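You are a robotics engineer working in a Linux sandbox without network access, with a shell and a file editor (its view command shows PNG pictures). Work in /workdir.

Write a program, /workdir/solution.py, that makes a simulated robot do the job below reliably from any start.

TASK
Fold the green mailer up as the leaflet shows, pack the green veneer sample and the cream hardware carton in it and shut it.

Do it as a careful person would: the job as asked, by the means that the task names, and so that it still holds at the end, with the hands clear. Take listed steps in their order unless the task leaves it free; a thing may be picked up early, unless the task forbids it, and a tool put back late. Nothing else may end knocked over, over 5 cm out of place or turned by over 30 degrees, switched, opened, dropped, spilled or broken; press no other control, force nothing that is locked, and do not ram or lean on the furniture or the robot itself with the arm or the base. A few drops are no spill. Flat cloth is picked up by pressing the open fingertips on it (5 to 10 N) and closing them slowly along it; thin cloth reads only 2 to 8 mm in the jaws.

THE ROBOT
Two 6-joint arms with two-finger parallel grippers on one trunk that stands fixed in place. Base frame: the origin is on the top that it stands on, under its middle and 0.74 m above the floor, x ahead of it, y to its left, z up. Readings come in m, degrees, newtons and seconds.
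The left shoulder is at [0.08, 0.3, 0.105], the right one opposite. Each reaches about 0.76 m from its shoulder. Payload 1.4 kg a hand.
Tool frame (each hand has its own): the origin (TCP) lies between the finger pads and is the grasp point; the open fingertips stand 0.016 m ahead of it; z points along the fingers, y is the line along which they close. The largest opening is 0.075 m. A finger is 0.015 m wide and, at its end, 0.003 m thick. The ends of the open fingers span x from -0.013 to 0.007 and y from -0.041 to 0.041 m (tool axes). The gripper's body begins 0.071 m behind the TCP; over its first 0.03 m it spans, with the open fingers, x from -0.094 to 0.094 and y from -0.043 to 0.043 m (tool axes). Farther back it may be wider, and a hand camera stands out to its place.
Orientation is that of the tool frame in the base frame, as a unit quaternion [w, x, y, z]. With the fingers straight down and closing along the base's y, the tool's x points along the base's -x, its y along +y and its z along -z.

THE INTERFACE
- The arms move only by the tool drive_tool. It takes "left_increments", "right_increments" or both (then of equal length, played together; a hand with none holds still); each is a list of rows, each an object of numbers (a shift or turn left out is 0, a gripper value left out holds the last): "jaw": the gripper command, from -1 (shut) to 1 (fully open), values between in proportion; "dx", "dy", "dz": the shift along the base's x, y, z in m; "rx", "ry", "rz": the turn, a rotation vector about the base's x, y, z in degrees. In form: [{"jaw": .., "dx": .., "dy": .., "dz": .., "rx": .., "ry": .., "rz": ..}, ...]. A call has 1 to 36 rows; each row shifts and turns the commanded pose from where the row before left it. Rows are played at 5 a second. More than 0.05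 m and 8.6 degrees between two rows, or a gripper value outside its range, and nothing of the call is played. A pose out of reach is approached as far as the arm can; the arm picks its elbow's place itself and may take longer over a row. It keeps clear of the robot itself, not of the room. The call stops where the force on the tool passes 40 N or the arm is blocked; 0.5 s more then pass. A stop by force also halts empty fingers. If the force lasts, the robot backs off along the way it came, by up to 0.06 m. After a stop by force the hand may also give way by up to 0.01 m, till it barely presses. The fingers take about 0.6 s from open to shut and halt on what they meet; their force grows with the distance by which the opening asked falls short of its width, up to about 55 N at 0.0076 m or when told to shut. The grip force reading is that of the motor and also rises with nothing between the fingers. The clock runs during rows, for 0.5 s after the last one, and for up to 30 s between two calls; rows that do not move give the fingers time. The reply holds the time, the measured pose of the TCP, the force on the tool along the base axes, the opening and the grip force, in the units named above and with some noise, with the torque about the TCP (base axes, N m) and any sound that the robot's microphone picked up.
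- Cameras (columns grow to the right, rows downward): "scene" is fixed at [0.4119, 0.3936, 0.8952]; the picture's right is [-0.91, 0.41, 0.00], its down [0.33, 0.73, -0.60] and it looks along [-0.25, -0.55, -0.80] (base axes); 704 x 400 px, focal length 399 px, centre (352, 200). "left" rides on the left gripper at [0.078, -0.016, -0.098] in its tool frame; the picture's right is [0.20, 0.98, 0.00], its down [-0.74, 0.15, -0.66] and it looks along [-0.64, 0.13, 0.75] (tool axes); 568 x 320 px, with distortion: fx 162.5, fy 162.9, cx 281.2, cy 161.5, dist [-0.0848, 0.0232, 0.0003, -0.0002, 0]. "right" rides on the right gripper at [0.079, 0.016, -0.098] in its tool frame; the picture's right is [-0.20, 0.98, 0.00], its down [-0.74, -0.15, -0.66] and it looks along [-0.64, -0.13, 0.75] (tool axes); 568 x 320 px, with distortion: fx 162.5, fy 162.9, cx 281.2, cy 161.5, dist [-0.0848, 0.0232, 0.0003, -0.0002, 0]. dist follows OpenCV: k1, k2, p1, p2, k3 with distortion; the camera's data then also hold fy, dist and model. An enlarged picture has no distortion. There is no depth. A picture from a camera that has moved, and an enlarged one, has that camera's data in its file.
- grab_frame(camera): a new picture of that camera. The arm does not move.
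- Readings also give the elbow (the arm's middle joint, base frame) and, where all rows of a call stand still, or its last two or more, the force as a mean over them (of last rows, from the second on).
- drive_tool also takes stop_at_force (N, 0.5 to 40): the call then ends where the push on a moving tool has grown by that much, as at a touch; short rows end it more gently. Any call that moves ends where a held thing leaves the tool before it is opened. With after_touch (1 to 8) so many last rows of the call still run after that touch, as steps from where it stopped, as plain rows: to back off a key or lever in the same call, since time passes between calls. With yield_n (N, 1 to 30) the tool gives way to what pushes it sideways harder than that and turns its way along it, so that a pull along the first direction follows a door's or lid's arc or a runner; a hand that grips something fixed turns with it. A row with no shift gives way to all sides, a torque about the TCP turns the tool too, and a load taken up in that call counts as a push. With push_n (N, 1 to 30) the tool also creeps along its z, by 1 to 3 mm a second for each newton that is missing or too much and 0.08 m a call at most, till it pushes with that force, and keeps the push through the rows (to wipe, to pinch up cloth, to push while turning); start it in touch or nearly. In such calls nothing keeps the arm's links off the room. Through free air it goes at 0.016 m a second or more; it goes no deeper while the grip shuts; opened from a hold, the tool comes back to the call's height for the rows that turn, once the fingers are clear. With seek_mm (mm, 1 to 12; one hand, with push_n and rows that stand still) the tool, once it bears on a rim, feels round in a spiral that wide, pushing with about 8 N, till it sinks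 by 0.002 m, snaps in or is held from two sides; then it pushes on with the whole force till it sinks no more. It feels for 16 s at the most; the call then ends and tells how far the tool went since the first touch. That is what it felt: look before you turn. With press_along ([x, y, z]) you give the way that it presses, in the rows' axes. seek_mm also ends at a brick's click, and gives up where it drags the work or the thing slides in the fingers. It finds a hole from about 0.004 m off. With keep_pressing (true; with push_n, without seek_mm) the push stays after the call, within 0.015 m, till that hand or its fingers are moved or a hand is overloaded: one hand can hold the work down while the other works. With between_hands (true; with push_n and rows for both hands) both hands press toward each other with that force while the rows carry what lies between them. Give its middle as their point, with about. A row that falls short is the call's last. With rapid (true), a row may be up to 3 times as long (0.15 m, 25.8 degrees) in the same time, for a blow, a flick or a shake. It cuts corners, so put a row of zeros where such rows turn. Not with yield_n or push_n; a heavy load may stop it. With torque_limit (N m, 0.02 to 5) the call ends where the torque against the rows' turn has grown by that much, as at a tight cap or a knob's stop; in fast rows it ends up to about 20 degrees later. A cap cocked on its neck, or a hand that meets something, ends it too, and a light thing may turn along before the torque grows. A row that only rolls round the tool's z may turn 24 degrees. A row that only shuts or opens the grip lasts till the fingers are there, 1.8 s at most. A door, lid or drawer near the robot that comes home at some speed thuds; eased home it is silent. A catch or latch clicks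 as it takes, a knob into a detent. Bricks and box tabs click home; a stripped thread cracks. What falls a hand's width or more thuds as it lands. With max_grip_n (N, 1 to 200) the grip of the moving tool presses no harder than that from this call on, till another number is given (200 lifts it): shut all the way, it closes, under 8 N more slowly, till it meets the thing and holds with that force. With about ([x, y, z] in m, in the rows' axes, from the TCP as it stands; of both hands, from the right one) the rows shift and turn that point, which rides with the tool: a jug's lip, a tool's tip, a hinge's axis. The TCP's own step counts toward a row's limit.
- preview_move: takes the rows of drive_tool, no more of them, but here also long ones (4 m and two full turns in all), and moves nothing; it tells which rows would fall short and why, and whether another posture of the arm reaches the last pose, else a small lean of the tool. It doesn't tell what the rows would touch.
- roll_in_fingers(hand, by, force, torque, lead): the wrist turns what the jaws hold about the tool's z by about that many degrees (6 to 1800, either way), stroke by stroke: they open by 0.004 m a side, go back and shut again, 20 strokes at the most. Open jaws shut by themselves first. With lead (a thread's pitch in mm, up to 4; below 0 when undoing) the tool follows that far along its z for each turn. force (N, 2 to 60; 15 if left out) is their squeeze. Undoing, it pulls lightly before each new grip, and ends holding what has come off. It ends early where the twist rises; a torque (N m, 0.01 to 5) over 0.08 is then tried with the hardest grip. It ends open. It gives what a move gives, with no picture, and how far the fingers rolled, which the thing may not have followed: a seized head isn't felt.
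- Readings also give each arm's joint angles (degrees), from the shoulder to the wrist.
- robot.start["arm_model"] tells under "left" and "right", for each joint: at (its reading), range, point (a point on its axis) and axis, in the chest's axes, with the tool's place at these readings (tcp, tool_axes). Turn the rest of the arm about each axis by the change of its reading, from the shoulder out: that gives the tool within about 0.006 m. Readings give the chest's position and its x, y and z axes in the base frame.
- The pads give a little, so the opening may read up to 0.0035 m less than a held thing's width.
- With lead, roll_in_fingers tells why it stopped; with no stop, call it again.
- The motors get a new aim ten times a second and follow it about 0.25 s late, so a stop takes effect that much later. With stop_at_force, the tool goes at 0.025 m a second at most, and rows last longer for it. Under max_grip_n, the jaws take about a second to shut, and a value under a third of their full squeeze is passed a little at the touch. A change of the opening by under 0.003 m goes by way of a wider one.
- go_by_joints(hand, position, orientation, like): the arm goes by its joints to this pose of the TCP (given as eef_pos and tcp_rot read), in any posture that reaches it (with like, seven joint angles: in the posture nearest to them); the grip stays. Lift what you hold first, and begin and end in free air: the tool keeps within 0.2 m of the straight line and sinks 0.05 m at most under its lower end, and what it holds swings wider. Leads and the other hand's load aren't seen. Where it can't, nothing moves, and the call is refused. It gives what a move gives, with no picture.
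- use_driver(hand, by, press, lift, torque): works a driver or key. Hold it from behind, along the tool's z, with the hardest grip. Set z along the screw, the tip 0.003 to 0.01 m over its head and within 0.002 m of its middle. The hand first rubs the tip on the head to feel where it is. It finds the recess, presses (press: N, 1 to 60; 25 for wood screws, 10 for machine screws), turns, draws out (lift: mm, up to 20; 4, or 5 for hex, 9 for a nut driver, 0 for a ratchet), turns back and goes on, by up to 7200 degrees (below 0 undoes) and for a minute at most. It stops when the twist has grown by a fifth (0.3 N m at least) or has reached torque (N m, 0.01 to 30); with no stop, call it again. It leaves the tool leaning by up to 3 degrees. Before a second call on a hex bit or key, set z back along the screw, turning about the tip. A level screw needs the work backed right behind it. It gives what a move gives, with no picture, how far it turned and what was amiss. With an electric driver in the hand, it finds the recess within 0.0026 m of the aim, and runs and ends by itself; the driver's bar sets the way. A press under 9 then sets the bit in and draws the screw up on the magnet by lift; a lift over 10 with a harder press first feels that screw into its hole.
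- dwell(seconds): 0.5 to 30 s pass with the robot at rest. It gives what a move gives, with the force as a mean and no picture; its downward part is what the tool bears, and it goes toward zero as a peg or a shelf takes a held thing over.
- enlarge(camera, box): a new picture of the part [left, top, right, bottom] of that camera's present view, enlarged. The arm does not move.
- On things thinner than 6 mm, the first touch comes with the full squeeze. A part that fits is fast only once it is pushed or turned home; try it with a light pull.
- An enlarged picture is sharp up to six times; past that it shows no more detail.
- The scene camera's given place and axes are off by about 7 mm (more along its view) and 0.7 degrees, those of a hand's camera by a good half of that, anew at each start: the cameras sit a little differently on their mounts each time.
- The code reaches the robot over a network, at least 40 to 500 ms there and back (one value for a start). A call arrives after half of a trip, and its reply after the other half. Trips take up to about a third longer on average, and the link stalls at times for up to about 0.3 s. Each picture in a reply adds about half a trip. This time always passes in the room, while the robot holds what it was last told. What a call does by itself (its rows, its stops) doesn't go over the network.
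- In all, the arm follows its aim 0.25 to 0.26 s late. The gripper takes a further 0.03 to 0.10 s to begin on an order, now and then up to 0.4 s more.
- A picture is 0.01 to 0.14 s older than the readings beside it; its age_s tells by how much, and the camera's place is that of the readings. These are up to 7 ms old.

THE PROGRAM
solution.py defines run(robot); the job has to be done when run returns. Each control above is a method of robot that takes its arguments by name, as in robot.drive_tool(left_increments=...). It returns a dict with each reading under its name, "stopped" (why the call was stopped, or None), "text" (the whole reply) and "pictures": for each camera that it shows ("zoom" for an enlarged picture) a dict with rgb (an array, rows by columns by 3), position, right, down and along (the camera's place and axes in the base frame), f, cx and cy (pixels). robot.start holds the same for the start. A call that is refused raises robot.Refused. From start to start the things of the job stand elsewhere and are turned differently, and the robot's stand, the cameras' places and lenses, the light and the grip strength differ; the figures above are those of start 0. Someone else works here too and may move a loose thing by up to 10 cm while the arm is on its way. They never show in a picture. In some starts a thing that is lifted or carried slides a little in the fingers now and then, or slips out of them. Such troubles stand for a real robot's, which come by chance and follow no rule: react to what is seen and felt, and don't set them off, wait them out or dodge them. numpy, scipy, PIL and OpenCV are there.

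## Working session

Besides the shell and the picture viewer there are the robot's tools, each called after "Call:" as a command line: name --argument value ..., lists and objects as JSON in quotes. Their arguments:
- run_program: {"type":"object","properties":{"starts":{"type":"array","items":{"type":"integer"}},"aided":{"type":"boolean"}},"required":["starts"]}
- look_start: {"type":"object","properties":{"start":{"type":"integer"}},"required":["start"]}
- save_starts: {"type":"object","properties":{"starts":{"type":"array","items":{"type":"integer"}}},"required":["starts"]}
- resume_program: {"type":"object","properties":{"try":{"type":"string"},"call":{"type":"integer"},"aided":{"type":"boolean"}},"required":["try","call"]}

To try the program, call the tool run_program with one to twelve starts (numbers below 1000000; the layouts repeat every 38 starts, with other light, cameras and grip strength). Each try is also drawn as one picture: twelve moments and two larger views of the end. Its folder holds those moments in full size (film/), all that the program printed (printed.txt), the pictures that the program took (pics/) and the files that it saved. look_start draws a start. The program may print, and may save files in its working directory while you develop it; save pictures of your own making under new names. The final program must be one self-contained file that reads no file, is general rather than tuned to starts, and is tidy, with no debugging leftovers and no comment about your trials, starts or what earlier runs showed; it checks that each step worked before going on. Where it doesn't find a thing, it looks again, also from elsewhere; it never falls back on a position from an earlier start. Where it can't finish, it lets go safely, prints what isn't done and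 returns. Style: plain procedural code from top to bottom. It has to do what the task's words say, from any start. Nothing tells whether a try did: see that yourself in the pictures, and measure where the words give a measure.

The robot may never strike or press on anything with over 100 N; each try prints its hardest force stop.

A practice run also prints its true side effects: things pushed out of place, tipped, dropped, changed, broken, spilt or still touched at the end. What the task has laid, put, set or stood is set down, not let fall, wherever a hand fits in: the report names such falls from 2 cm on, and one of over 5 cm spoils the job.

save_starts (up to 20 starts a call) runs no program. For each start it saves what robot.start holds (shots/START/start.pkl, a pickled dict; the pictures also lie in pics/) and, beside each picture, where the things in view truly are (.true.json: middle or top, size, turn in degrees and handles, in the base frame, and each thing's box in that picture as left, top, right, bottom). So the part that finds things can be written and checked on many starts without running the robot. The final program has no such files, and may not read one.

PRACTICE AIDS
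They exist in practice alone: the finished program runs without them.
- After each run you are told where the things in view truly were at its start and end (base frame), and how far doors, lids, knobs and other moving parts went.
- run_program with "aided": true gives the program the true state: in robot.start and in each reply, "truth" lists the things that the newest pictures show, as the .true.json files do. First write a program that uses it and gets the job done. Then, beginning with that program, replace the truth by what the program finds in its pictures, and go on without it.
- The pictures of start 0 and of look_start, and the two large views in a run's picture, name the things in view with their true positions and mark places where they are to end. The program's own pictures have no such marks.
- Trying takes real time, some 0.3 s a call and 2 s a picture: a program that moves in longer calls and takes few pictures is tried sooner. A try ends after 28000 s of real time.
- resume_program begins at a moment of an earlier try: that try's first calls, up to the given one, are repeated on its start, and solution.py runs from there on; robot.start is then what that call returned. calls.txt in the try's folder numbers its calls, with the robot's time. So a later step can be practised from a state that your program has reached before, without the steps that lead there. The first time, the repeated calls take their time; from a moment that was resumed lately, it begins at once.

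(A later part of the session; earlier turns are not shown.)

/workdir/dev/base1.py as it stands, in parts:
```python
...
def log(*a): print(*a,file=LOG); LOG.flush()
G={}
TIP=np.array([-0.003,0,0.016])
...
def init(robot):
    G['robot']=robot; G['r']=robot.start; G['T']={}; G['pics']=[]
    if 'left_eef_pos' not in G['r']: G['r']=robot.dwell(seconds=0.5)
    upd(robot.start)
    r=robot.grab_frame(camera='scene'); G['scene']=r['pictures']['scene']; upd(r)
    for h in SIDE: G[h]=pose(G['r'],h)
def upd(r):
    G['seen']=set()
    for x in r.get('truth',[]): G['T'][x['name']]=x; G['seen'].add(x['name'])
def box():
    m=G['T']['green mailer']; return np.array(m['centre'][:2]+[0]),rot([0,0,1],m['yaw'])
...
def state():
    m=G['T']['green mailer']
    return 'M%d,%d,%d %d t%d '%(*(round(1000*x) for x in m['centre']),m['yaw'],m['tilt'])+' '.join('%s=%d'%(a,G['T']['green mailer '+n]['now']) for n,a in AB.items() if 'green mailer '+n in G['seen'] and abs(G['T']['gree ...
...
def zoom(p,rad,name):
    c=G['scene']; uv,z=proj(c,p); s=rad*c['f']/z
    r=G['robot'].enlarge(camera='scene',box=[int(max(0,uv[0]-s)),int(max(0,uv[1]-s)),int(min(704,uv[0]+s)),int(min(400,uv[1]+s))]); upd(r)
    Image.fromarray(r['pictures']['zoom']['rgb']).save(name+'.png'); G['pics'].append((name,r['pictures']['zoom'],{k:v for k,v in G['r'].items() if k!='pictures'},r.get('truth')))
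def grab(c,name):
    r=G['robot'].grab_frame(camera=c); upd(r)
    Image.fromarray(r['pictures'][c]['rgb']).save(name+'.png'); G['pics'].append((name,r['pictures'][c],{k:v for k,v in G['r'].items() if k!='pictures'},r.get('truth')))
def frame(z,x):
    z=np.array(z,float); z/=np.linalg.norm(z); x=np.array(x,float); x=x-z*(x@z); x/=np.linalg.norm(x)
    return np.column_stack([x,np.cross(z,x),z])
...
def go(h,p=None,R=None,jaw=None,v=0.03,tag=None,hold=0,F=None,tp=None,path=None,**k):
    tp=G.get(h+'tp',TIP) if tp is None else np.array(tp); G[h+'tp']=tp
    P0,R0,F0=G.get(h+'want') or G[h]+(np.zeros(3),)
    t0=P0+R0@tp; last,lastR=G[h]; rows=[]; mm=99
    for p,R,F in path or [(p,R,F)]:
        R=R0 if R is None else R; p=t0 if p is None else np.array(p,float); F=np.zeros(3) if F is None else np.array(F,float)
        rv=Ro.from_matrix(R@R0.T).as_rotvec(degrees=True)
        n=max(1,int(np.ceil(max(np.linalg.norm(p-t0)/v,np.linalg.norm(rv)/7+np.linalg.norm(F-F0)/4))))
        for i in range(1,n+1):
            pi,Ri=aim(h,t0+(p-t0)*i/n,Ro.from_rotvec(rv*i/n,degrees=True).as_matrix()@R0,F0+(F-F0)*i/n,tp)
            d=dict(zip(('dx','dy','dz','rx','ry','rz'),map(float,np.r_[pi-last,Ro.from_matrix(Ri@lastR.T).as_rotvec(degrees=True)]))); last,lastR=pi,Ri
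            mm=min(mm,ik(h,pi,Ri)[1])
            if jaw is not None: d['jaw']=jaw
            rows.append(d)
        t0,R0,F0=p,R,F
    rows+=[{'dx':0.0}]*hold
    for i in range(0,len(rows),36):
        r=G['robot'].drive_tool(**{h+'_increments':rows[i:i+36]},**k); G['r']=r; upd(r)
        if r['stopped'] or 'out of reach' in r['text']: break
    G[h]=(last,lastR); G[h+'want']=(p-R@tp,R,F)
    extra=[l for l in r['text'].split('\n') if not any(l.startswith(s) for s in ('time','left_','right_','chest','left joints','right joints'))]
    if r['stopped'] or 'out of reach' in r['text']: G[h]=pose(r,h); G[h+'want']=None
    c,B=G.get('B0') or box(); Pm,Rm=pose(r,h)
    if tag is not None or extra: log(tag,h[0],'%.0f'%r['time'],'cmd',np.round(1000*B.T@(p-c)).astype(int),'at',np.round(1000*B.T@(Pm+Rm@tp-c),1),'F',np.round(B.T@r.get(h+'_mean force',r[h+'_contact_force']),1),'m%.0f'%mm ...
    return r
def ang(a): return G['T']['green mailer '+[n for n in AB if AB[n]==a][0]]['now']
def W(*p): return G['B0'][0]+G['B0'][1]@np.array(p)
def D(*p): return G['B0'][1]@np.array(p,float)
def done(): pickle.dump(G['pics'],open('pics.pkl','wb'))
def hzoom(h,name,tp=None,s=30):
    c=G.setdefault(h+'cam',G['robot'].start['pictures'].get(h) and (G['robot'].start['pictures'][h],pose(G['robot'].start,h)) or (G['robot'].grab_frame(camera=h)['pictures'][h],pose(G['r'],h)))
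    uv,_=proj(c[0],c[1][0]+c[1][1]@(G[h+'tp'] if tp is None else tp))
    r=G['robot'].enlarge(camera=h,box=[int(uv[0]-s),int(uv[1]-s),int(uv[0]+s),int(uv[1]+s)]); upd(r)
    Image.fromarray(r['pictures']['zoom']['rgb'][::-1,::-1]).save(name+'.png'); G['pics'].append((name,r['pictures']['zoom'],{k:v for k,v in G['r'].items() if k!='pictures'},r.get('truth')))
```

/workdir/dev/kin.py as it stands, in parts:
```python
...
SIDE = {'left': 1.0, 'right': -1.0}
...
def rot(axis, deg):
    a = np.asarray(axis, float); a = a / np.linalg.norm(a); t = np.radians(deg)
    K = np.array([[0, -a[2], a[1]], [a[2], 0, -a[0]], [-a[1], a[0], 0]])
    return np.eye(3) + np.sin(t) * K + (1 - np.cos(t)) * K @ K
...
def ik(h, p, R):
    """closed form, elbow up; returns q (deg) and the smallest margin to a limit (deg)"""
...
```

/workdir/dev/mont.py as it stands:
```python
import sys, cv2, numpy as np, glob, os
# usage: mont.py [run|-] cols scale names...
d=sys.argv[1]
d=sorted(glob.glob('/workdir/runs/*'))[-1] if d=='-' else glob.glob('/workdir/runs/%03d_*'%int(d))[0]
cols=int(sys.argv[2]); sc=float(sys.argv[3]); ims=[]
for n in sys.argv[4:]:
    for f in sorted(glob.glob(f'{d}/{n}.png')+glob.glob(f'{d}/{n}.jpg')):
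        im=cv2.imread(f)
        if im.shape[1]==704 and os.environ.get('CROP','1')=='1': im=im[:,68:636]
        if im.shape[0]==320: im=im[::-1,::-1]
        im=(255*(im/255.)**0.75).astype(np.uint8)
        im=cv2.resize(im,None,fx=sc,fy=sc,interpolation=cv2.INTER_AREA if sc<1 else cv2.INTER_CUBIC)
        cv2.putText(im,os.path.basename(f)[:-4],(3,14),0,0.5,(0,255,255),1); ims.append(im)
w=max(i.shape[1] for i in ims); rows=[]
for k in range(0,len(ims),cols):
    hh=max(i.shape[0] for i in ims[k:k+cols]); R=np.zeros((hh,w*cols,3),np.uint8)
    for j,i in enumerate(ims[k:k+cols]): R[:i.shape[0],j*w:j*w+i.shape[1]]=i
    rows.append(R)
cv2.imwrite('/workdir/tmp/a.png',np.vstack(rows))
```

View /workdir/start0/pics/000_scene.png

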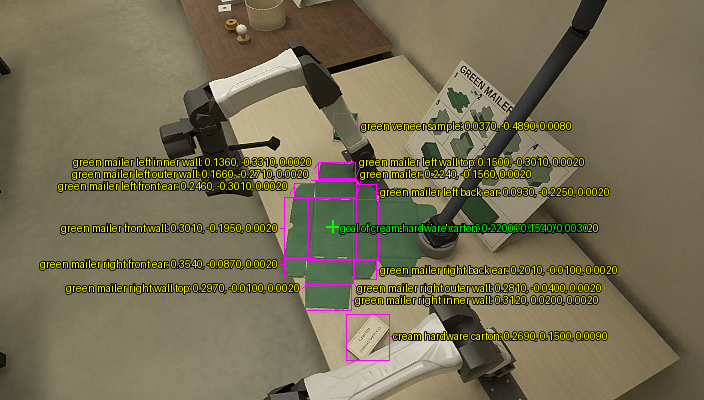

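View /workdir/tmp/leaf.png

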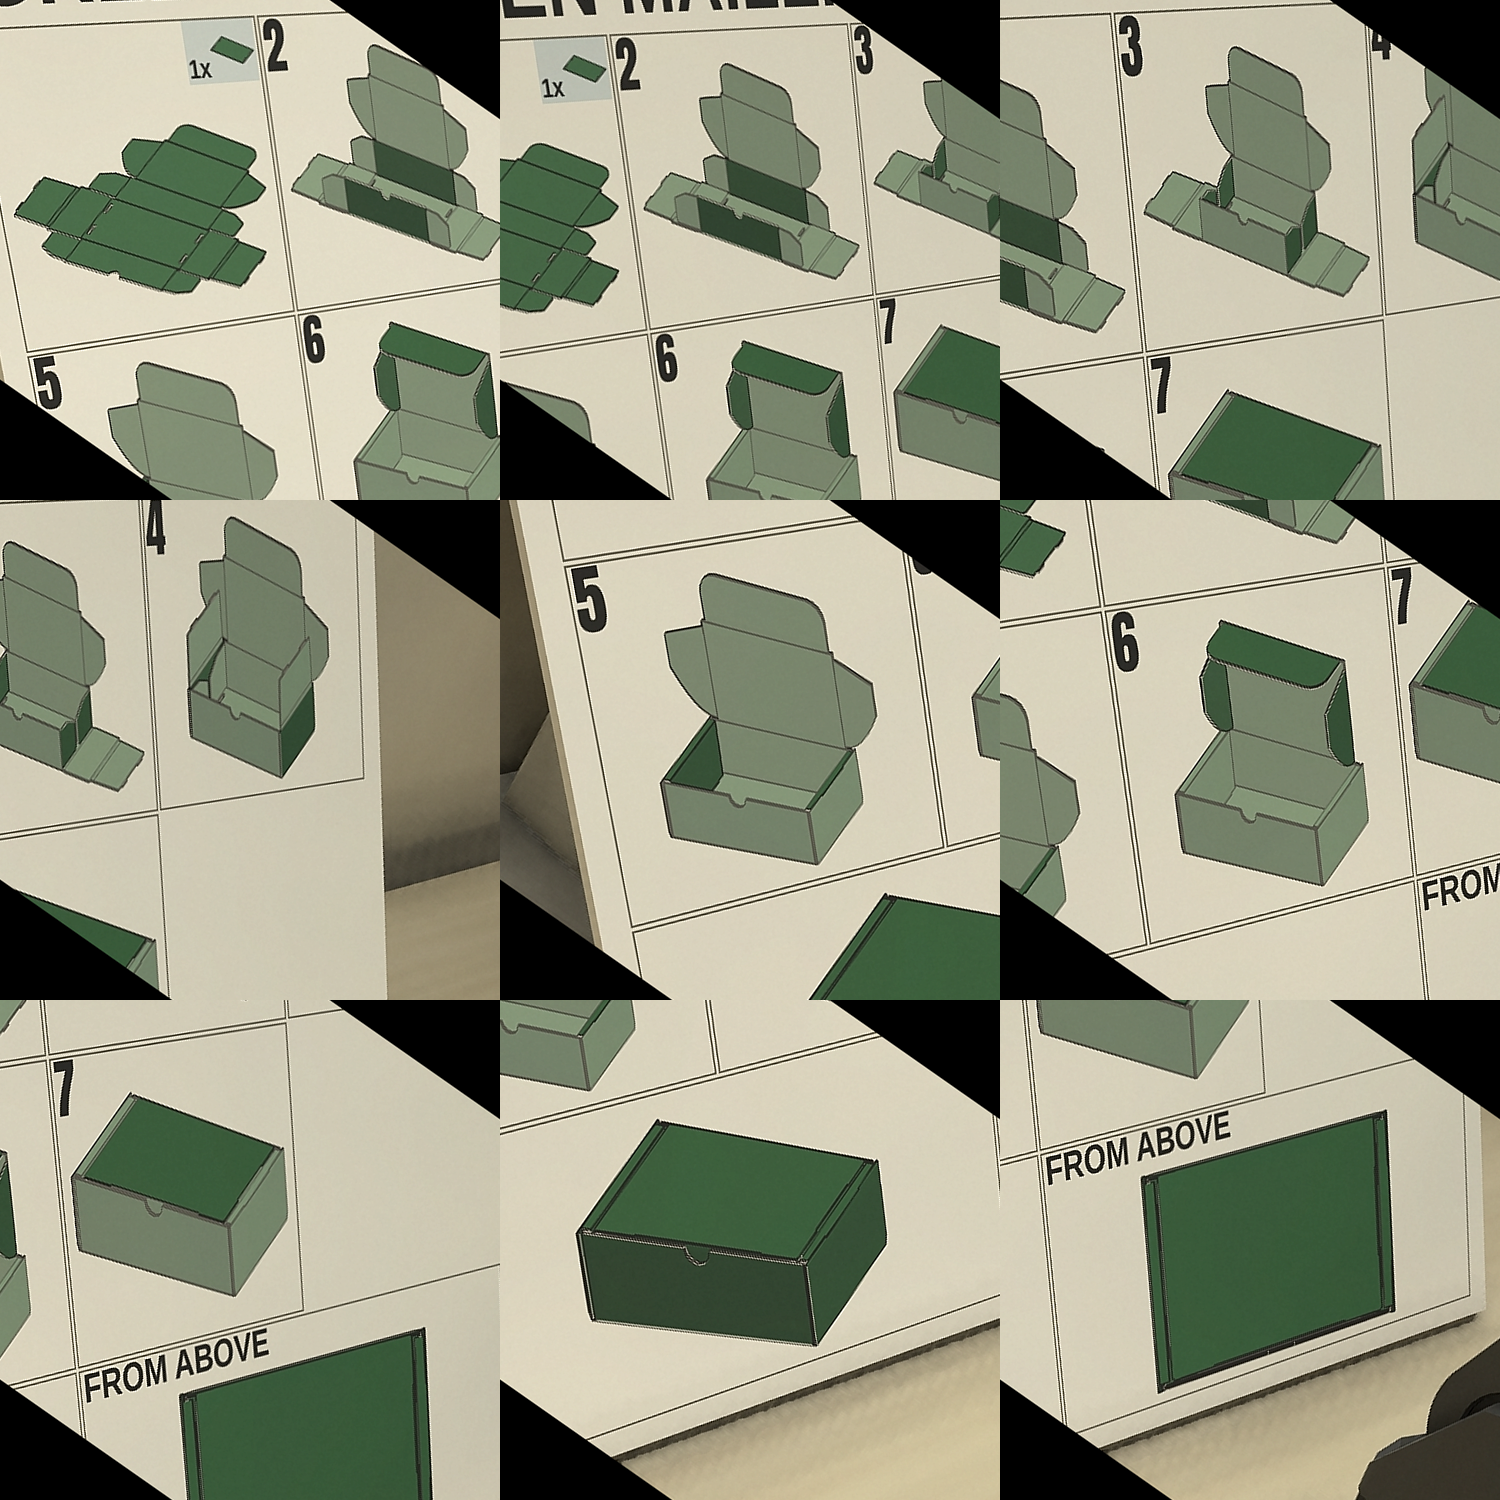

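```bash
cd /workdir; cat dev/e9.py; cat shots/0/pics/000_scene.true.json | head -c 5000
```

```text
def run(robot):
    init(robot); G['B0']=box()
    go('right',W(0.0,0,0.08),frame(D(0.35,0,-1),D(-1,0,0)),jaw=1)
    go('right',W(0.0,0,0.02)); go('right',W(0.0,0,0.008),v=0.005); go('right',F=-20*Z,hold=2,tag='hold')
    S=lambda a:np.sin(np.radians(a)); C=lambda a:np.cos(np.radians(a))
    arc=lambda a,r,dz=0:W(0.0985+r*C(a),0,dz+r*S(a))
    h='left'
    def attempt(kind,t,f):
        G['B0']=box()
        z=D(-S(t),0,-C(t))
        if kind=='outer': R=frame(z,D(0,1,0)); jaw=-1; tp=TIP+[0,0.003*np.sign(R[:,1]@D(-1,0,0)),0]
        if kind=='outer1': R=frame(z,D(0,1,0)); jaw=0; tp=TIP+[0,0.0217*np.sign(R[:,1]@D(-1,0,0)),0]
        if kind=='pad': R=frame(z,D(0,1,0)); jaw=1; tp=TIP+[0,-0.0375*np.sign(R[:,1]@D(-1,0,0)),0]
        if kind=='x': R=frame(z,D(-1,0,0)); jaw=-1; tp=np.array([0.007,0,0.016])
        go(h,arc(0,0.138,0.02),R,jaw=jaw,tp=tp)
        go(h,arc(0,0.138,0.001),F=-2*Z,v=0.005)
        loc=lambda:1000*G['B0'][1].T@(pose(G['r'],h)[0]+pose(G['r'],h)[1]@tp-G['B0'][0])
        p0=loc()
        go(h,arc(0,0.126,0.001),F=D(-f,0,-2),v=0.003,hold=1); p1=loc(); f1=G['B0'][1].T@G['r']['left_contact_force']
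        go(h,path=[(arc(a,0.126,0.001),None,D(-f*C(a),0,1-f*S(a))) for a in (1,9)],v=0.004); p2=loc()
        hh=61.2*S(ang('ro'))+6.5*S(ang('ro')+ang('rt'))+58.6*S(ang('ro')+ang('rt')+ang('ri'))
        log(kind,t,f,'z0 %.1f u %.1f z %.1f F %.1f | dz %.1f edge %.1f'%(p0[2],p1[0],p1[2],f1[0],p2[2]-p0[2],hh))
        go(h,arc(9,0.145))
    grab('scene','s')
    for kind,ts in (('outer',(-10,-3,4,11,18)),('outer1',(-3,)),('pad',(4,8,14,22,30)),('x',(-15,-9,-3,3,9))):
        for t in ts:
            for f in (3,6): attempt(kind,t,f)
    done()
{"time_s": 0.0, "things": [{"name": "green mailer", "centre": [0.224, -0.156, 0.002], "size": [0.196, 0.113, 0.003], "yaw": 63.0, "tilt": 0, "foot_top_z": [0.0, 0.003], "box": [308, 197, 356, 260]}, {"name": "green veneer sample", "centre": [0.037, -0.489, 0.008], "size": [0.12, 0.052, 0.016], "yaw": 52.0, "tilt": 0, "foot_top_z": [0.0, 0.016], "box": [333, 113, 357, 141]}, {"name": "green mailer inside", "top": [0.22, -0.154, 0.003], "size": [0.152, 0.086], "yaw": 63.0}, {"name": "cream hardware carton", "centre": [0.269, 0.15, 0.009], "size": [0.095, 0.048, 0.017], "yaw": -154.0, "tilt": 0, "foot_top_z": [0.0, 0.017], "box": [346, 314, 389, 360]}, {"name": "green mailer front wall", "centre": [0.301, -0.195, 0.002], "moves": "turns", "axis": [-0.45, -0.89, 0.0], "pivot": [0.274, -0.181, 0.002], "now": 0.0, "shut_open": [90.0, 0.0], "box": [284, 197, 315, 258]}, {"name": "green mailer left front ear", "centre": [0.246, -0.301, 0.002], "handles": [[0.234, -0.317, 0.002]], "moves": "turns", "axis": [-0.89, 0.45, 0.0], "pivot": [0.259, -0.28, 0.002], "now": -0.0, "shut_open": [90.0, 0.0], "box": [294, 183, 315, 198]}, {"name": "green mailer right front ear", "centre": [0.354, -0.087, 0.002], "handles": [[0.359, -0.068, 0.002]], "moves":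 "turns", "axis": [0.89, -0.45, 0.0], "pivot": [0.345, -0.11, 0.002], "now": -0.0, "shut_open": [90.0, 0.0], "box": [284, 257, 307, 277]}, {"name": "green mailer left outer wall", "centre": [0.166, -0.271, 0.002], "moves": "turns", "axis": [-0.89, 0.45, 0.0], "pivot": [0.179, -0.244, 0.002], "now": -0.0, "shut_open": [90.0, 0.0], "box": [315, 180, 356, 198]}, {"name": "green mailer left wall top", "centre": [0.15, -0.301, 0.002], "moves": "turns", "axis": [-0.89, 0.45, 0.0], "pivot": [0.152, -0.298, 0.002], "now": 0.0, "shut_open": [90.0, 0.0], "box": [318, 178, 355, 181]}, {"name": "green mailer left inner wall", "centre": [0.136, -0.331, 0.002], "handles": [[0.126, -0.351, 0.002]], "moves": "turns", "axis": [-0.89, 0.45, 0.0], "pivot": [0.149, -0.304, 0.002], "now": 0.0, "shut_open": [90.0, 0.0], "box": [318, 162, 355, 179]}, {"name": "green mailer right outer wall", "centre": [0.281, -0.04, 0.002], "moves": "turns", "axis": [0.89, -0.45, 0.0], "pivot": [0.268, -0.068, 0.002], "now": -0.0, "shut_open": [90.0, 0.0], "box": [305, 259, 353, 283]}, {"name": "green mailer right inner wall", "centre": [0.312, 0.02, 0.002], "handles": [[0.321, 0.039, 0.002]], "moves": "turns", "axis": [0.89, -0.45, 0.0], "pivot": [0.298, -0.007, 0.002], "now": 0.0, "shut_open": [90.0, 0.0], "box": [305, 284, 351, 310]}, {"name": "green mailer right wall top", "centre": [0.297, -0.01, 0.002], "moves": "turns", "axis": [0.89, -0.45, 0.0], "pivot": [0.295, -0.013, 0.002], "now": 0.0, "shut_open": [90.0, 0.0], "box": [306, 281, 351, 285]}, {"name": "green mailer back wall", "centre": [0.146, -0.117, 0.002], "moves": "turns", "axis": [0.45, 0.89, 0.0], "pivot": [0.173, -0.13, 0.002], "now": -0.0, "shut_open": [90.0, 0.0], "box": [353, 199, 378, 260]}, {"name": "green mailer left back ear", "centre":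 [0.093, -0.225, 0.002], "handles": [[0.088, -0.244, 0.002]], "moves": "turns", "axis": [-0.89, 0.45, 0.0], "pivot": [0.103, -0.201, 0.002], "now": 0.0, "shut_open": [90.0, 0.0], "box": [356, 184, 376, 199]}, {"name": "green mailer right back ear", "centre": [0.201, -0.01, 0.002], "handles": [[0.213, 0.005, 0.002]], "moves": "turns", "axis": [0.89, -0.45, 0.0], "pivot": [0.188, -0.032, 0.002], "now": 0.0, "shut_open": [90.0, 0.0], "box": [354, 259, 376, 279]}]}
```

```bash
cd /workdir; ./lg 14 | tail -32 | cut -c1-150
python3 - <<'E'
s=open('dev/base1.py').read()
s=s.replace("    for p,R,F in path or [(p,R,F)]:\n","    for p,R,F,*jj in path or [(p,R,F)]:\n        if jj: jaw=jj[0]\n")
s=s.replace("'m%.0f'%mm,","'m%.0f w%.1f g%.0f'%(mm,1000*r[h+'_width'],r[h+'_grip_force']),")
s+='''S=lambda a:np.sin(np.radians(a)); C=lambda a:np.cos(np.radians(a))
J=lambda w:float(np.clip(w/37.5-1,-1,1))
def wait(s,tag=''):
    G['r']=G['robot'].dwell(seconds=s); upd(G['r']); log(tag,'wait',s,G['r']['time'],state())
'''
open('dev/base1.py','w').write(s)
E
cat > dev/e10.py <<'E'
def run(robot):
    init(robot); G['B0']=box(); h='right'
    go('left',[0.25,0.45,0.15],frame([0.3,0.3,-1],[-1,-1,0]))
    grab('scene','s')
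    Rt=lambda t:frame(D(0,-S(t),-C(t)),D(-1,0,0))   # t>0: body leans toward the lid
    sg=np.sign(Rt(0)[:,1]@D(0,1,0))
    f1=lambda w:TIP+[0,sg*w/2000,0]; f2=lambda w:TIP-[0,sg*w/2000,0]
    u=-0.035
    go(h,W(u,-0.124,0.03),Rt(-8),jaw=1,tp=f2(75))
    go(h,W(u,-0.124,0.0),F=-6*Z,v=0.005,hold=2,tag='down')
    go(h,W(u,-0.116,0.0),F=-6*Z+D(0,3,0),v=0.003,hold=2,tag='edge'); zoom(W(u,-0.09,0.02),0.07,'a0')
    path=[]
    for i in range(1,12):
        t=-8+i; w=75-1.3*i
        path.append((W(u,-0.116,max(0,0.003+w/1000*S(t))),Rt(t),-14*Z,J(w)))
    go(h,path=path,tag='rock',max_grip_n=14); zoom(W(u,-0.09,0.02),0.07,'a1')
    for t in (10,25,45,65):
        go(h,W(u,-0.054,0.003),Rt(t),F=-12*Z,tp=f1(61),jaw=J(55),tag=f't{t}'); zoom(W(u,-0.07,0.03),0.07,f'b{t}')
    go(h,W(u,-0.052,0.005),tp=f1(75),jaw=1,hold=3,tag='open')
    go(h,W(u,-0.052,0.005),Rt(0),tag='back'); zoom(W(u,-0.07,0.03),0.07,f'c')
    go(h,W(u,-0.052,0.08),Rt(0),tag='up')
    done()
E
cat dev/kin.py dev/base1.py dev/e10.py > solution.py
```

```text
 wait 0.5 76.3 35.5 16.2 1.3 [-0.64 0.73 0.03]
 wait 10 87.0 35.4 16.2 1.3 [-0.47 0.63 -0.01]
at85 wait 0.5 91.7 71.7 16.3 1.3 [1.64 -0.73 0.01]
None l 95 cmd [197 0 19] at [168.2 -0.3 16.8] F [-1.1 0.8 -1.4] m-6 M246,-19,2 50 t0 lfe=0 lbe=0 lo=0 ro=37 rt=16 ri=1 left hand out of reach, approac
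 wait 0.5 96.0 37.4 16.2 1.2 [-0.66 0.45 0.24]
 wait 10 106.6 37.4 16.2 1.2 [-0.55 0.54 -0.03]
at85 wait 30 140.7 75.0 16.4 1.3 [1.67 -0.7 -0.12]
None l 144 cmd [197 0 19] at [165.1 1.5 19.4] F [-0.3 1.2 0.4] m-6 M246,-19,2 50 t0 lfe=0 lbe=0 lo=0 ro=41 rt=16 ri=1 left hand out of reach, approach
 wait 0.5 145.0 41.4 16.3 1.3 [-0.35 -0. 0.22]
 wait 10 155.6 41.4 16.2 1.3 [-0.33 0.31 -0.01]
at115 wait 0.5 160.2 102.0 16.2 1.2 [1.37 -0.65 0.26]
None l 163 cmd [195 0 28] at [157.7 -0.8 25.6] F [0.6 -1.6 0.2] m-7 M246,-20,2 50 t0 lfe=0 lbe=0 lo=0 ro=52 rt=16 ri=1 left hand out of reach, approac
 wait 0.5 164.5 52.0 16.2 1.2 [-0.3 0.28 -0.12]
 wait 10 175.2 52.0 16.1 1.2 [-0.32 0.41 -0.11]
at145 wait 0.5 179.8 136.0 16.0 1.1 [0.92 -1.06 1.43]
None l 183 cmd [192 0 36] at [153.5 1.1 34.2] F [-1.5 1.5 1.1] m-8 M246,-20,2 50 t0 lfe=0 lbe=0 lo=0 ro=72 rt=16 ri=1 left hand out of reach, approach
 wait 0.5 184.5 72.9 16.0 1.1 [-0.66 0.83 -0.21]
 wait 10 195.2 72.9 16.0 1.1 [-0.46 0.54 -0.1]
at170 wait 0.5 199.8 140.9 16.0 1.1 [3.23 -0.74 9.37]
None l 204 cmd [189 0 43] at [148.4 1.8 40.2] F [0.9 -0.7 -0.3] m-9 M247,-20,2 50 t0 lfe=0 lbe=0 lo=0 ro=80 rt=16 ri=1 left hand out of reach, approac
 wait 0.5 204.6 80.1 16.0 1.1 [-0.11 0.04 0.04]
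 wait 10 215.3 80.1 16.0 1.1 [-0.11 -0.12 0.04]
at176 wait 0.5 220.0 141.5 15.9 1.1 [3.73 -2.05 14.05]
None l 224 cmd [188 0 45] at [147.4 0.1 40.5] F [-1.2 -0.1 0.3] m-9 M247,-20,2 50 t0 lfe=0 lbe=0 lo=0 ro=82 rt=15 ri=1 left hand out of reach, approac
 wait 0.5 224.8 82.8 15.9 1.1 [-0.76 0.42 -0.18]
 wait 10 235.4 82.8 15.9 1.1 [-0.39 0.55 -0.06]
at176 wait 30 269.6 141.4 15.9 1.0 [3.77 -0.89 12.81]
None l 273 cmd [188 0 45] at [147.2 0.5 40.1] F [-0.9 0.6 0.2] m-9 M247,-20,2 50 t0 lfe=0 lbe=0 lo=0 ro=84 rt=15 ri=1 left hand out of reach, approach
 wait 0.5 274.4 84.2 15.9 1.0 [-0.69 0.43 -0.06]
 wait 10 285.1 84.2 15.8 1.0 [-0.48 0.55 -0.01]
 wait 30 315.7 84.2 15.8 1.0 [-0.31 0.43 -0.06]
M247,-20,2 50 t0 lfe=0 lbe=0 ro=84 rt=15 ri=1
```

Call:
run_program --starts '[26]' --aided true

```text
start 26: the program ran to its end; ended at 27 s after 21 calls; force stops 0; side effects: none; picture: runs/015_start26/film.png
truly, at the start (base frame, m): green mailer middle [0.246, -0.018, 0.002], turned 49.0 degrees; green veneer sample middle [0.312, -0.277, 0.008], turned -155.0 degrees; green mailer inside top [0.243, -0.016, 0.003], turned 49.0 degrees; cream hardware carton middle [0.254, 0.339, 0.009], turned 5.0 degrees; green mailer right inner wall middle [0.373, 0.131, 0.002], turned to 0.0 degrees (shut 90.0, open 0.0); green mailer right wall top middle [0.352, 0.105, 0.002], turned to 0.0 degrees (shut 90.0, open 0.0); green mailer left front ear middle [0.233, -0.165, 0.002], turned to -0.0 degrees (shut 90.0, open 0.0); green mailer right back ear middle [0.259, 0.128, 0.002], turned to 0.0 degrees (shut 90.0, open 0.0); green mailer right outer wall middle [0.33, 0.08, 0.002], turned to -0.0 degrees (shut 90.0, open 0.0); green mailer front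 wall middle [0.312, -0.075, 0.002], turned to 0.0 degrees (shut 90.0, open 0.0); green mailer right lid wing middle [0.186, 0.177, 0.002], turned to 0.0 degrees (shut 90.0, open 0.0); green mailer right front ear middle [0.389, 0.017, 0.002], turned to -0.0 degrees (shut 90.0, open 0.0); green mailer left outer wall middle [0.162, -0.116, 0.002], turned to -0.0 degrees (shut 90.0, open 0.0); green mailer left wall top middle [0.14, -0.142, 0.002], turned to 0.0 degrees (shut 90.0, open 0.0); green mailer left inner wall middle [0.118, -0.167, 0.002], turned to 0.0 degrees (shut 90.0, open 0.0); green mailer back wall middle [0.18, 0.038, 0.002], turned to -0.0 degrees (shut 90.0, open 0.0)
truly, at the end (base frame, m): green mailer middle [0.242, -0.016, 0.002], turned 49.0 degrees; green veneer sample middle [0.312, -0.277, 0.008], turned -155.0 degrees; green mailer inside top [0.239, -0.013, 0.003], turned 49.0 degrees; cream hardware carton middle [0.254, 0.339, 0.009], turned 5.0 degrees; green mailer front wall middle [0.307, -0.073, 0.005], turned to 6.4 degrees (shut 90.0, open 0.0); green mailer left front ear middle [0.226, -0.162, 0.005], turned to 0.0 degrees (shut 90.0, open 0.0); green mailer left outer wall middle [0.156, -0.112, 0.002], turned to 0.2 degrees (shut 90.0, open 0.0); green mailer left wall top middle [0.134, -0.138, 0.002], turned to 0.0 degrees (shut 90.0, open 0.0); green mailer right front ear middle [0.385, 0.018, 0.005], turned to 0.0 degrees (shut 90.0, open 0.0); green mailer left inner wall middle [0.112, -0.163, 0.002], turned to 0.0 degrees (shut 90.0, open 0.0); green mailer back wall middle [0.176, 0.042, 0.002], turned to -0.1 degrees (shut 90.0, open 0.0); green mailer right outer wall middle [0.327, 0.081, 0.002], turned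 to 0.1 degrees (shut 90.0, open 0.0); green mailer left back ear middle [0.098, -0.049, 0.002], turned to 0.0 degrees (shut 90.0, open 0.0); green mailer right wall top middle [0.349, 0.107, 0.002], turned to -0.1 degrees (shut 90.0, open 0.0); green mailer right back ear middle [0.257, 0.131, 0.002], turned to 0.0 degrees (shut 90.0, open 0.0); green mailer right inner wall middle [0.371, 0.131, 0.002], turned to -0.1 degrees (shut 90.0, open 0.0)
truly, parts that move: green mailer right inner wall turns from 90 (shut) to 0 (open) degrees: 0 at the start, -0.1 to 0 on the way, -0.1 at the end; green mailer right wall top turns from 90 (shut) to 0 (open) degrees: 0 at the start, -0.1 to 0 on the way, -0.1 at the end; green mailer left front ear turns from 90 (shut) to 0 (open) degrees: -0 at the start, -0 to -0 on the way, 0 at the end; green mailer right back ear turns from 90 (shut) to 0 (open) degrees: 0 at the start, 0 to 0 on the way, 0 at the end; green mailer right outer wall turns from 90 (shut) to 0 (open) degrees: -0 at the start, -0 to 0.2 on the way, 0.1 at the end; green mailer front wall turns from 90 (shut) to 0 (open) degrees: 0 at the start, 0 to 10.9 on the way, 6.4 at the end; green mailer right lid wing turns from 90 (shut) to 0 (open) degrees: 0 at the start, 0 to 0 on the way, 0 at the end; green mailer right front ear turns from 90 (shut) to 0 (open) degrees: -0 at the start, -0 to -0 on the way, 0 at the end
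```

```bash
cd /workdir; ./lg; python3 dev/mont.py - 4 0.6 'a?' 'b*' c
```

```text
down r 8 cmd [-35 -124 0] at [-34.4 -123.5 2.] F [1.5 -0.1 9.8] m26 w74.8 g0 M246,-18,2 49 t0 
edge r 9 cmd [-35 -116 0] at [-34.1 -121.2 2.3] F [0.6 -4.9 6.7] m32 w75.0 g0 M246,-18,2 49 t0 
rock r 13 cmd [-35 -116 6] at [-33.5 -123.1 6.9] F [0.6 -5.3 14.1] m33 w62.7 g13 M245,-17,2 49 t0 F=3
t10 r 15 cmd [-35 -54 3] at [-33.4 -56.7 5.9] F [0.5 -2.2 14.4] m36 w62.4 g12 M245,-17,2 49 t0 F=10
t25 r 17 cmd [-35 -54 3] at [-31.9 -53.7 7.7] F [-0.1 -0.1 13.7] m35 w54.9 g0 M244,-16,2 49 t0 F=6
t45 r 19 cmd [-35 -54 3] at [-30. -52.8 10.2] F [1.1 1.2 15.8] m29 w54.6 g0 M244,-16,2 49 t0 F=6
t65 r 20 cmd [-35 -54 3] at [-28. -50.5 12.] F [1.8 1.7 14.8] m13 w54.4 g0 M244,-16,2 49 t0 F=6
open r 23 cmd [-35 -52 5] at [-29.4 -55. 17.3] F [1. 0.2 2.9] m2 w74.8 g0 M244,-17,2 49 t0 F=6
back r 25 cmd [-35 -52 5] at [-36.5 -52.4 6.7] F [-1.6 0.6 -0.6] m10 w75.0 g0 M242,-16,2 49 t0 F=6
up r 27 cmd [-35 -52 80] at [-36.5 -52.6 77.] F [-1.4 -0.3 -0.7] m17 w75.0 g0 M242,-16,2 49 t0 F=6
```

View /workdir/tmp/a.png

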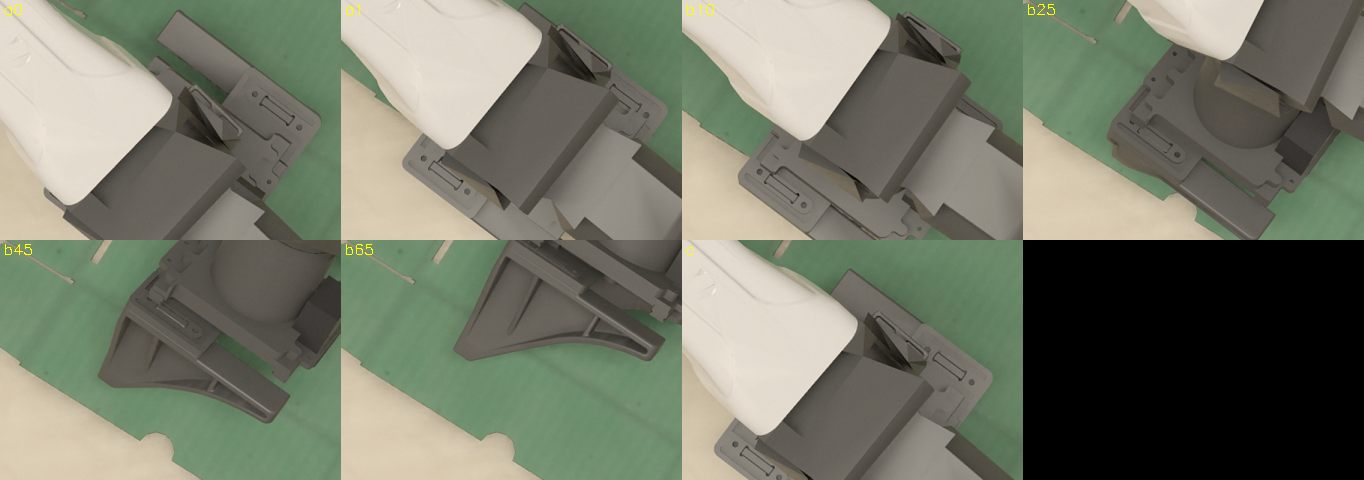

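```bash
cd /workdir; cat > dev/e10.py <<'E'
def run(robot):
    init(robot); G['B0']=box()
    best=None
    for h in SIDE:
      for xs in (1,-1):
        for u in (-0.035,0.035):
            Rt=lambda t:frame(D(0,-S(t),-C(t)),D(xs,0,0))
            m=min(ik(h,W(u,-0.087,0.016),Rt(t))[1] for t in (-8,0,30,60))
            if best is None or m>best[0]: best=(m,h,xs,u)
    m,h,xs,u=best; log(best)
    o='left' if h=='right' else 'right'
    go(o,[0.25,0.45*SIDE[o],0.15],frame([0.3,0.3*SIDE[o],-1],[-1,-SIDE[o],0]))
    grab('scene','s')
    Rt=lambda t:frame(D(0,-S(t),-C(t)),D(xs,0,0))   # t>0: body leans toward the lid
    sg=np.sign(Rt(0)[:,1]@D(0,1,0))
    f1=lambda w:TIP+[0,sg*w/2000,0]; f2=lambda w:TIP-[0,sg*w/2000,0]
    for n,amax in enumerate((45,60,60)):
        G['B0']=box(); a0=ang('F'); e=-0.0565-0.0608*C(a0)
        go(h,W(u,e-0.007,0.02+0.06*S(a0)),Rt(-8),jaw=1,tp=f2(75),max_grip_n=20)
        if n==0:
            go(h,W(u,e-0.007,0.0),F=-8*Z,v=0.005,tag='down')
            go(h,W(u,e+0.002,0.0),F=-8*Z+D(0,5,0),v=0.003,tag='edge'); hzoom(h,'a0',f2(75),20)
            path=[]
            for i in range(1,7):
                t=-8+2*i; w=75-3.5*i
                path.append((W(u,e+0.002,max(0,0.003+0.062*S(t))),Rt(t),-min(24,8+4*i)*Z,J(w)))
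            for t in range(10,amax+1,7): path.append((W(u,-0.052-0.062*C(t),0.004+0.062*S(t)),Rt(t),-24*Z,J(54)))
            go(h,path=path,tag='rock'); hzoom(h,'a1',f2(62),20)
        else:
            go(h,W(u,-0.050,0.02+0.06*S(a0)),Rt(0),tp=f1(75))
            go(h,W(u,-0.050,0.003),F=-8*Z,v=0.008,tag='down')
            w=60.8*C(a0)+6.5
            go(h,W(u,-0.050,0.003),F=-20*Z,tp=f1(w),jaw=J(w-6),hold=3,max_grip_n=14,tag='grip'); hzoom(h,f'b{n}a',f2(w),30)
            go(h,W(u,-0.050,0.006),Rt(amax),F=-20*Z,tag='tilt'); hzoom(h,f'b{n}b',f2(w),30); zoom(W(u,-0.07,0.03),0.09,f'b{n}c')
        w=G['r'][h+'_width']*1000
        go(h,W(u,-0.052,0.005),Rt(amax*0.3),tp=f1(w),F=-5*Z,tag='back')
        go(h,W(u,-0.050,0.012),tp=f1(75),jaw=1,hold=2,tag='open')
    done()
E
cat dev/kin.py dev/base1.py dev/e10.py > solution.py
```

```text
(no output)
```

Call:
run_program --starts '[26]' --aided true

```text
start 26: the program ran to its end; ended at 46 s after 31 calls; force stops 0; side effects: none; picture: runs/016_start26/film.png
truly, at the start (base frame, m): green mailer middle [0.246, -0.018, 0.002], turned 49.0 degrees; green veneer sample middle [0.312, -0.277, 0.008], turned -155.0 degrees; green mailer inside top [0.243, -0.016, 0.003], turned 49.0 degrees; cream hardware carton middle [0.254, 0.339, 0.009], turned 5.0 degrees; green mailer right inner wall middle [0.373, 0.131, 0.002], turned to 0.0 degrees (shut 90.0, open 0.0); green mailer right wall top middle [0.352, 0.105, 0.002], turned to 0.0 degrees (shut 90.0, open 0.0); green mailer left front ear middle [0.233, -0.165, 0.002], turned to -0.0 degrees (shut 90.0, open 0.0); green mailer right back ear middle [0.259, 0.128, 0.002], turned to 0.0 degrees (shut 90.0, open 0.0); green mailer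 right outer wall middle [0.33, 0.08, 0.002], turned to -0.0 degrees (shut 90.0, open 0.0); green mailer front wall middle [0.312, -0.075, 0.002], turned to 0.0 degrees (shut 90.0, open 0.0); green mailer right lid wing middle [0.186, 0.177, 0.002], turned to 0.0 degrees (shut 90.0, open 0.0); green mailer right front ear middle [0.389, 0.017, 0.002], turned to -0.0 degrees (shut 90.0, open 0.0); green mailer left outer wall middle [0.162, -0.116, 0.002], turned to -0.0 degrees (shut 90.0, open 0.0); green mailer left wall top middle [0.14, -0.142, 0.002], turned to 0.0 degrees (shut 90.0, open 0.0); green mailer left inner wall middle [0.118, -0.167, 0.002], turned to 0.0 degrees (shut 90.0, open 0.0); green mailer back wall middle [0.18, 0.038, 0.002], turned to -0.0 degrees (shut 90.0, open 0.0)
truly, at the end (base frame, m): green mailer middle [0.237, -0.009, 0.002], turned 48.0 degrees; green veneer sample middle [0.312, -0.277, 0.008], turned -155.0 degrees; green mailer inside top [0.234, -0.006, 0.003], turned 48.0 degrees; cream hardware carton middle [0.254, 0.339, 0.009], turned 5.0 degrees; green mailer front wall middle [0.295, -0.062, 0.022], turned to 43.3 degrees (shut 90.0, open 0.0); green mailer left front ear middle [0.214, -0.15, 0.022], turned to 0.0 degrees (shut 90.0, open 0.0); green mailer left outer wall middle [0.151, -0.104, 0.002], turned to 0.4 degrees (shut 90.0, open 0.0); green mailer left wall top middle [0.128, -0.13, 0.002], turned to -0.0 degrees (shut 90.0, open 0.0); green mailer right front ear middle [0.376, 0.027, 0.022], turned to -0.0 degrees (shut 90.0, open 0.0); green mailer left inner wall middle [0.105, -0.154, 0.002], turned to -0.0 degrees (shut 90.0, open 0.0); green mailer back wall middle [0.173, 0.05, 0.002], turned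 to -0.0 degrees (shut 90.0, open 0.0); green mailer left back ear middle [0.093, -0.04, 0.002], turned to 0.5 degrees (shut 90.0, open 0.0); green mailer right outer wall middle [0.324, 0.086, 0.002], turned to 0.4 degrees (shut 90.0, open 0.0); green mailer right wall top middle [0.347, 0.111, 0.002], turned to -0.1 degrees (shut 90.0, open 0.0); green mailer right back ear middle [0.255, 0.137, 0.002], turned to 0.1 degrees (shut 90.0, open 0.0); green mailer right inner wall middle [0.37, 0.136, 0.002], turned to -0.1 degrees (shut 90.0, open 0.0)
truly, parts that move: green mailer right inner wall turns from 90 (shut) to 0 (open) degrees: 0 at the start, -0.1 to 0 on the way, -0.1 at the end; green mailer right wall top turns from 90 (shut) to 0 (open) degrees: 0 at the start, -0.1 to 0 on the way, -0.1 at the end; green mailer left front ear turns from 90 (shut) to 0 (open) degrees: -0 at the start, -0 to -0 on the way, 0 at the end; green mailer right back ear turns from 90 (shut) to 0 (open) degrees: 0 at the start, 0 to 0.1 on the way, 0.1 at the end; green mailer right outer wall turns from 90 (shut) to 0 (open) degrees: -0 at the start, -0 to 0.5 on the way, 0.4 at the end; green mailer front wall turns from 90 (shut) to 0 (open) degrees: 0 at the start, 0 to 85.9 on the way, 43.3 at the end; green mailer right lid wing turns from 90 (shut) to 0 (open) degrees: 0 at the start, 0 to 0 on the way, 0 at the end; green mailer right front ear turns from 90 (shut) to 0 (open) degrees: -0 at the start, -0 to -0 on the way, -0 at the end
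```

```bash
cd /workdir; ./lg; python3 dev/mont.py - 4 0.6 'a?' 'b*' c
```

```text
(np.float64(20.81867769040109), 'right', -1, -0.035)
down r 7 cmd [-35 -124 0] at [-34.9 -123.3 1.7] F [0.3 0.8 10.6] m29 w75.0 g0 M246,-18,2 49 t0 
edge r 8 cmd [-35 -115 0] at [-34.5 -120.2 1.8] F [-1. -7.6 6.9] m32 w75.0 g0 M246,-18,2 49 t0 
rock r 13 cmd [-35 -96 48] at [-31.4 -98.4 56.4] F [-0.3 -4.5 31.5] m34 w57.6 g17 M243,-15,2 49 t0 F=45 lo=1
back r 16 cmd [-35 -52 5] at [-33.5 -57.5 8.2] F [1. -2.7 6.4] m34 w55.8 g6 M243,-14,2 49 t0 F=16 lo=0
open r 17 cmd [-35 -50 12] at [-37. -51.8 9.3] F [0.2 -0.1 -0.2] m31 w74.6 g0 M242,-14,2 49 t0 F=15 lo=0
down r 22 cmd [-35 -50 3] at [-35.3 -53. 3.6] F [1.5 -1.9 10.9] m28 w74.6 g0 M242,-14,2 49 t0 F=15 lo=0
grip r 23 cmd [-35 -50 3] at [-35.2 -53.5 2.9] F [1.3 -2.1 21.7] m37 w64.9 g13 M243,-14,2 49 t0 F=15 lo=0
tilt r 27 cmd [-35 -50 6] at [-30.7 -48.1 10.7] F [1.6 1.1 22.5] m22 w58.1 g0 M241,-12,2 48 t0 F=68 lo=0
back r 30 cmd [-35 -52 5] at [-34.2 -58.6 8.8] F [0.4 -0. 7.9] m24 w59.5 g3 M241,-12,2 48 t0 F=25 lo=0
open r 32 cmd [-35 -50 12] at [-36.8 -51.1 9.2] F [0.2 0.2 -0.6] m30 w74.5 g0 M239,-11,2 48 t0 F=25
down r 36 cmd [-35 -50 3] at [-34.1 -52.4 3.6] F [1.7 -2.1 10.7] m26 w74.5 g0 M239,-11,2 48 t0 F=25
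grip r 38 cmd [-35 -50 3] at [-33.8 -51.9 3.1] F [0.5 -1.1 19.9] m37 w56.8 g2 M240,-11,2 48 t0 F=32 lbe=0 lo=0 ro=0
tilt r 41 cmd [-35 -50 6] at [-28.3 -47. 10.7] F [1.3 -0.7 22.1] m21 w54.1 g0 M239,-11,2 48 t0 F=85 lbe=0 lo=0
back r 44 cmd [-35 -52 5] at [-32.2 -59.7 9.5] F [3. -0.9 6.2] m23 w55.3 g2 M239,-11,2 48 t0 F=43 lbe=0 lo=0
open r 46 cmd [-35 -50 12] at [-36.3 -51.7 9.9] F [-0.2 0.3 -0.2] m29 w75.0 g0 M237,-9,2 48 t0 F=43 lbe=0
```

View /workdir/tmp/a.png

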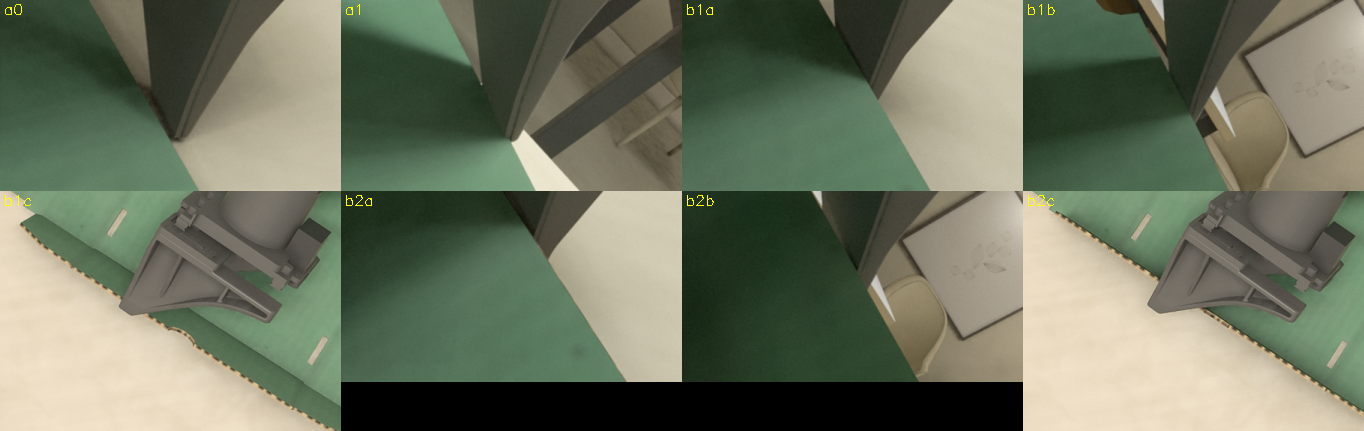

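```bash
cd /workdir
cat > dev/e11.py <<'E'
def pinchlift(h,hp,out,L,xdir,amax=45,tag='',gap=0.007):
    # hp hinge point (box frame), out direction of flap, L length
    out=np.array(out,float); hp=np.array(hp,float)
    Rt=lambda t:frame(D(*(out*S(t)-Z*C(t))),D(*xdir))
    sg=-np.sign(Rt(0)[:,1]@D(*out)); f1=lambda w:TIP+[0,sg*w/2000,0]; f2=lambda w:TIP-[0,sg*w/2000,0]
    P=lambda r,z:W(*(hp+out*r+Z*z))
    go(h,P(L+gap,0.09),Rt(-8),jaw=1,tp=f2(75),max_grip_n=20)
    go(h,P(L+gap,0.015))
    go(h,P(L+gap,0),F=-8*Z,v=0.005,tag='down')
    go(h,P(L-0.002,0),F=-8*Z-5*D(*out),v=0.003,tag='edge'); hzoom(h,tag+'0',f2(75),25)
    path=[]
    for i in range(1,7):
        t=-8+2*i; w=75-(81.8-L*1000)/6*i
        path.append((P(L-0.002,max(0,0.003+L*S(t))),Rt(t),-min(24,8+4*i)*Z,J(w)))
    for t in range(10,amax+1,7): path.append((P(-0.0045+(L+.001)*C(t),0.004+(L+.001)*S(t)),Rt(t),-24*Z,J(w)))
    go(h,path=path,tag='rock'); hzoom(h,tag+'1',f2(62),25)
    return Rt,P,f1,f2,w
def run(robot):
    init(robot); G['B0']=box(); h='right'; o='left'
    go(o,[0.25,0.45*SIDE[o],0.15],frame([0.3,0.3*SIDE[o],-1],[-1,-SIDE[o],0]))
    grab('scene','s')
    Rt,P,f1,f2,w=pinchlift(h,(-0.035,-0.0565,0),(0,-1,0),0.0608,(-1,0,0),52,'a')
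    go(h,P(-0.004,0.004),Rt(0),tp=f1(w),F=-12*Z,tag='back')
    for w in (40,25,12,0):
        go(h,P(-0.004,0.004),Rt(0),tp=f1(w),jaw=J(w),F=-12*Z,v=0.006,tag=f'w{w}')
    grab(h,'b0')
    for t in (30,60,68):
        go(h,P(-0.008*S(t),0.003+0.008*C(t)),Rt(t),tp=TIP,F=-5*Z,tag=f't{t}')
    zoom(P(0,0.03),0.15,'b1')
    go(h,P(0,0.012),Rt(0),tag='back'); go(h,jaw=0,hold=3,tag='open'); wait(3)
    G['B0']=box(); go(h,W(-0.035,-0.0565,0.09),tag='up'); go(h,[0.25,-0.45,0.15],frame([0.3,-0.3,-1],[-1,1,0]))
    h='left'; R=frame(D(0,0,-1),D(-1,0,0))
    go(h,W(0.0,-0.0565,0.09),R,jaw=0,tag='over'); go(h,W(0,-0.0565,0.02),tag='in'); go(h,jaw=-1,hold=3,max_grip_n=200,tag='grip')
    for z in (0.04,0.06,0.09):
        go(h,W(0,-0.0565,z),hold=2,tag='lift')
    zoom(W(0,0.05,0.03),0.25,'c0')
    go(h,W(0,-0.0565,0.022),hold=2,tag='down')
    c0=G['B0'][0]; y0=G['T']['green mailer']['yaw']; path=[]
    for c,y in ((np.array([0.28,0,0]),y0),*[(np.array([0.28,0,0]),y) for y in np.linspace(y0,-90,10)],(np.array([0.22,0,0]),-90)):
        G['B0']=(c,rot(Z,y)); path.append((W(0,-0.0565,0.022),frame(D(0,0,-1),D(-1,0,0)),None))
    go(h,path=path,tag='carried'); go(h,jaw=0,hold=3,tag='open'); go(h,W(0,-0.0565,0.09),tag='up')
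    go(h,[0.25,0.45,0.15],frame([0.3,0.3,-1],[-1,-1,0])); grab('scene','c1')
    G['B0']=box(); h='right'
    Rt,P,f1,f2,w=pinchlift(h,(0.106,0.0565,0),(0,1,0),0.058,(1,0,0),45,'d')
    zoom(P(0,0.03),0.15,'d2')
    go(h,P(-0.004,0.006),Rt(15),tp=f1(w),F=-5*Z,tag='back'); go(h,jaw=J(66),hold=2); go(h,P(-0.03,0.09),tag='up')
    go(h,[0.25,-0.45,0.15],frame([0.3,-0.3,-1],[-1,1,0])); grab('scene','e'); wait(1)
    done()
E
cat dev/kin.py dev/base1.py dev/e11.py > solution.py
```

```text
(no output)
```

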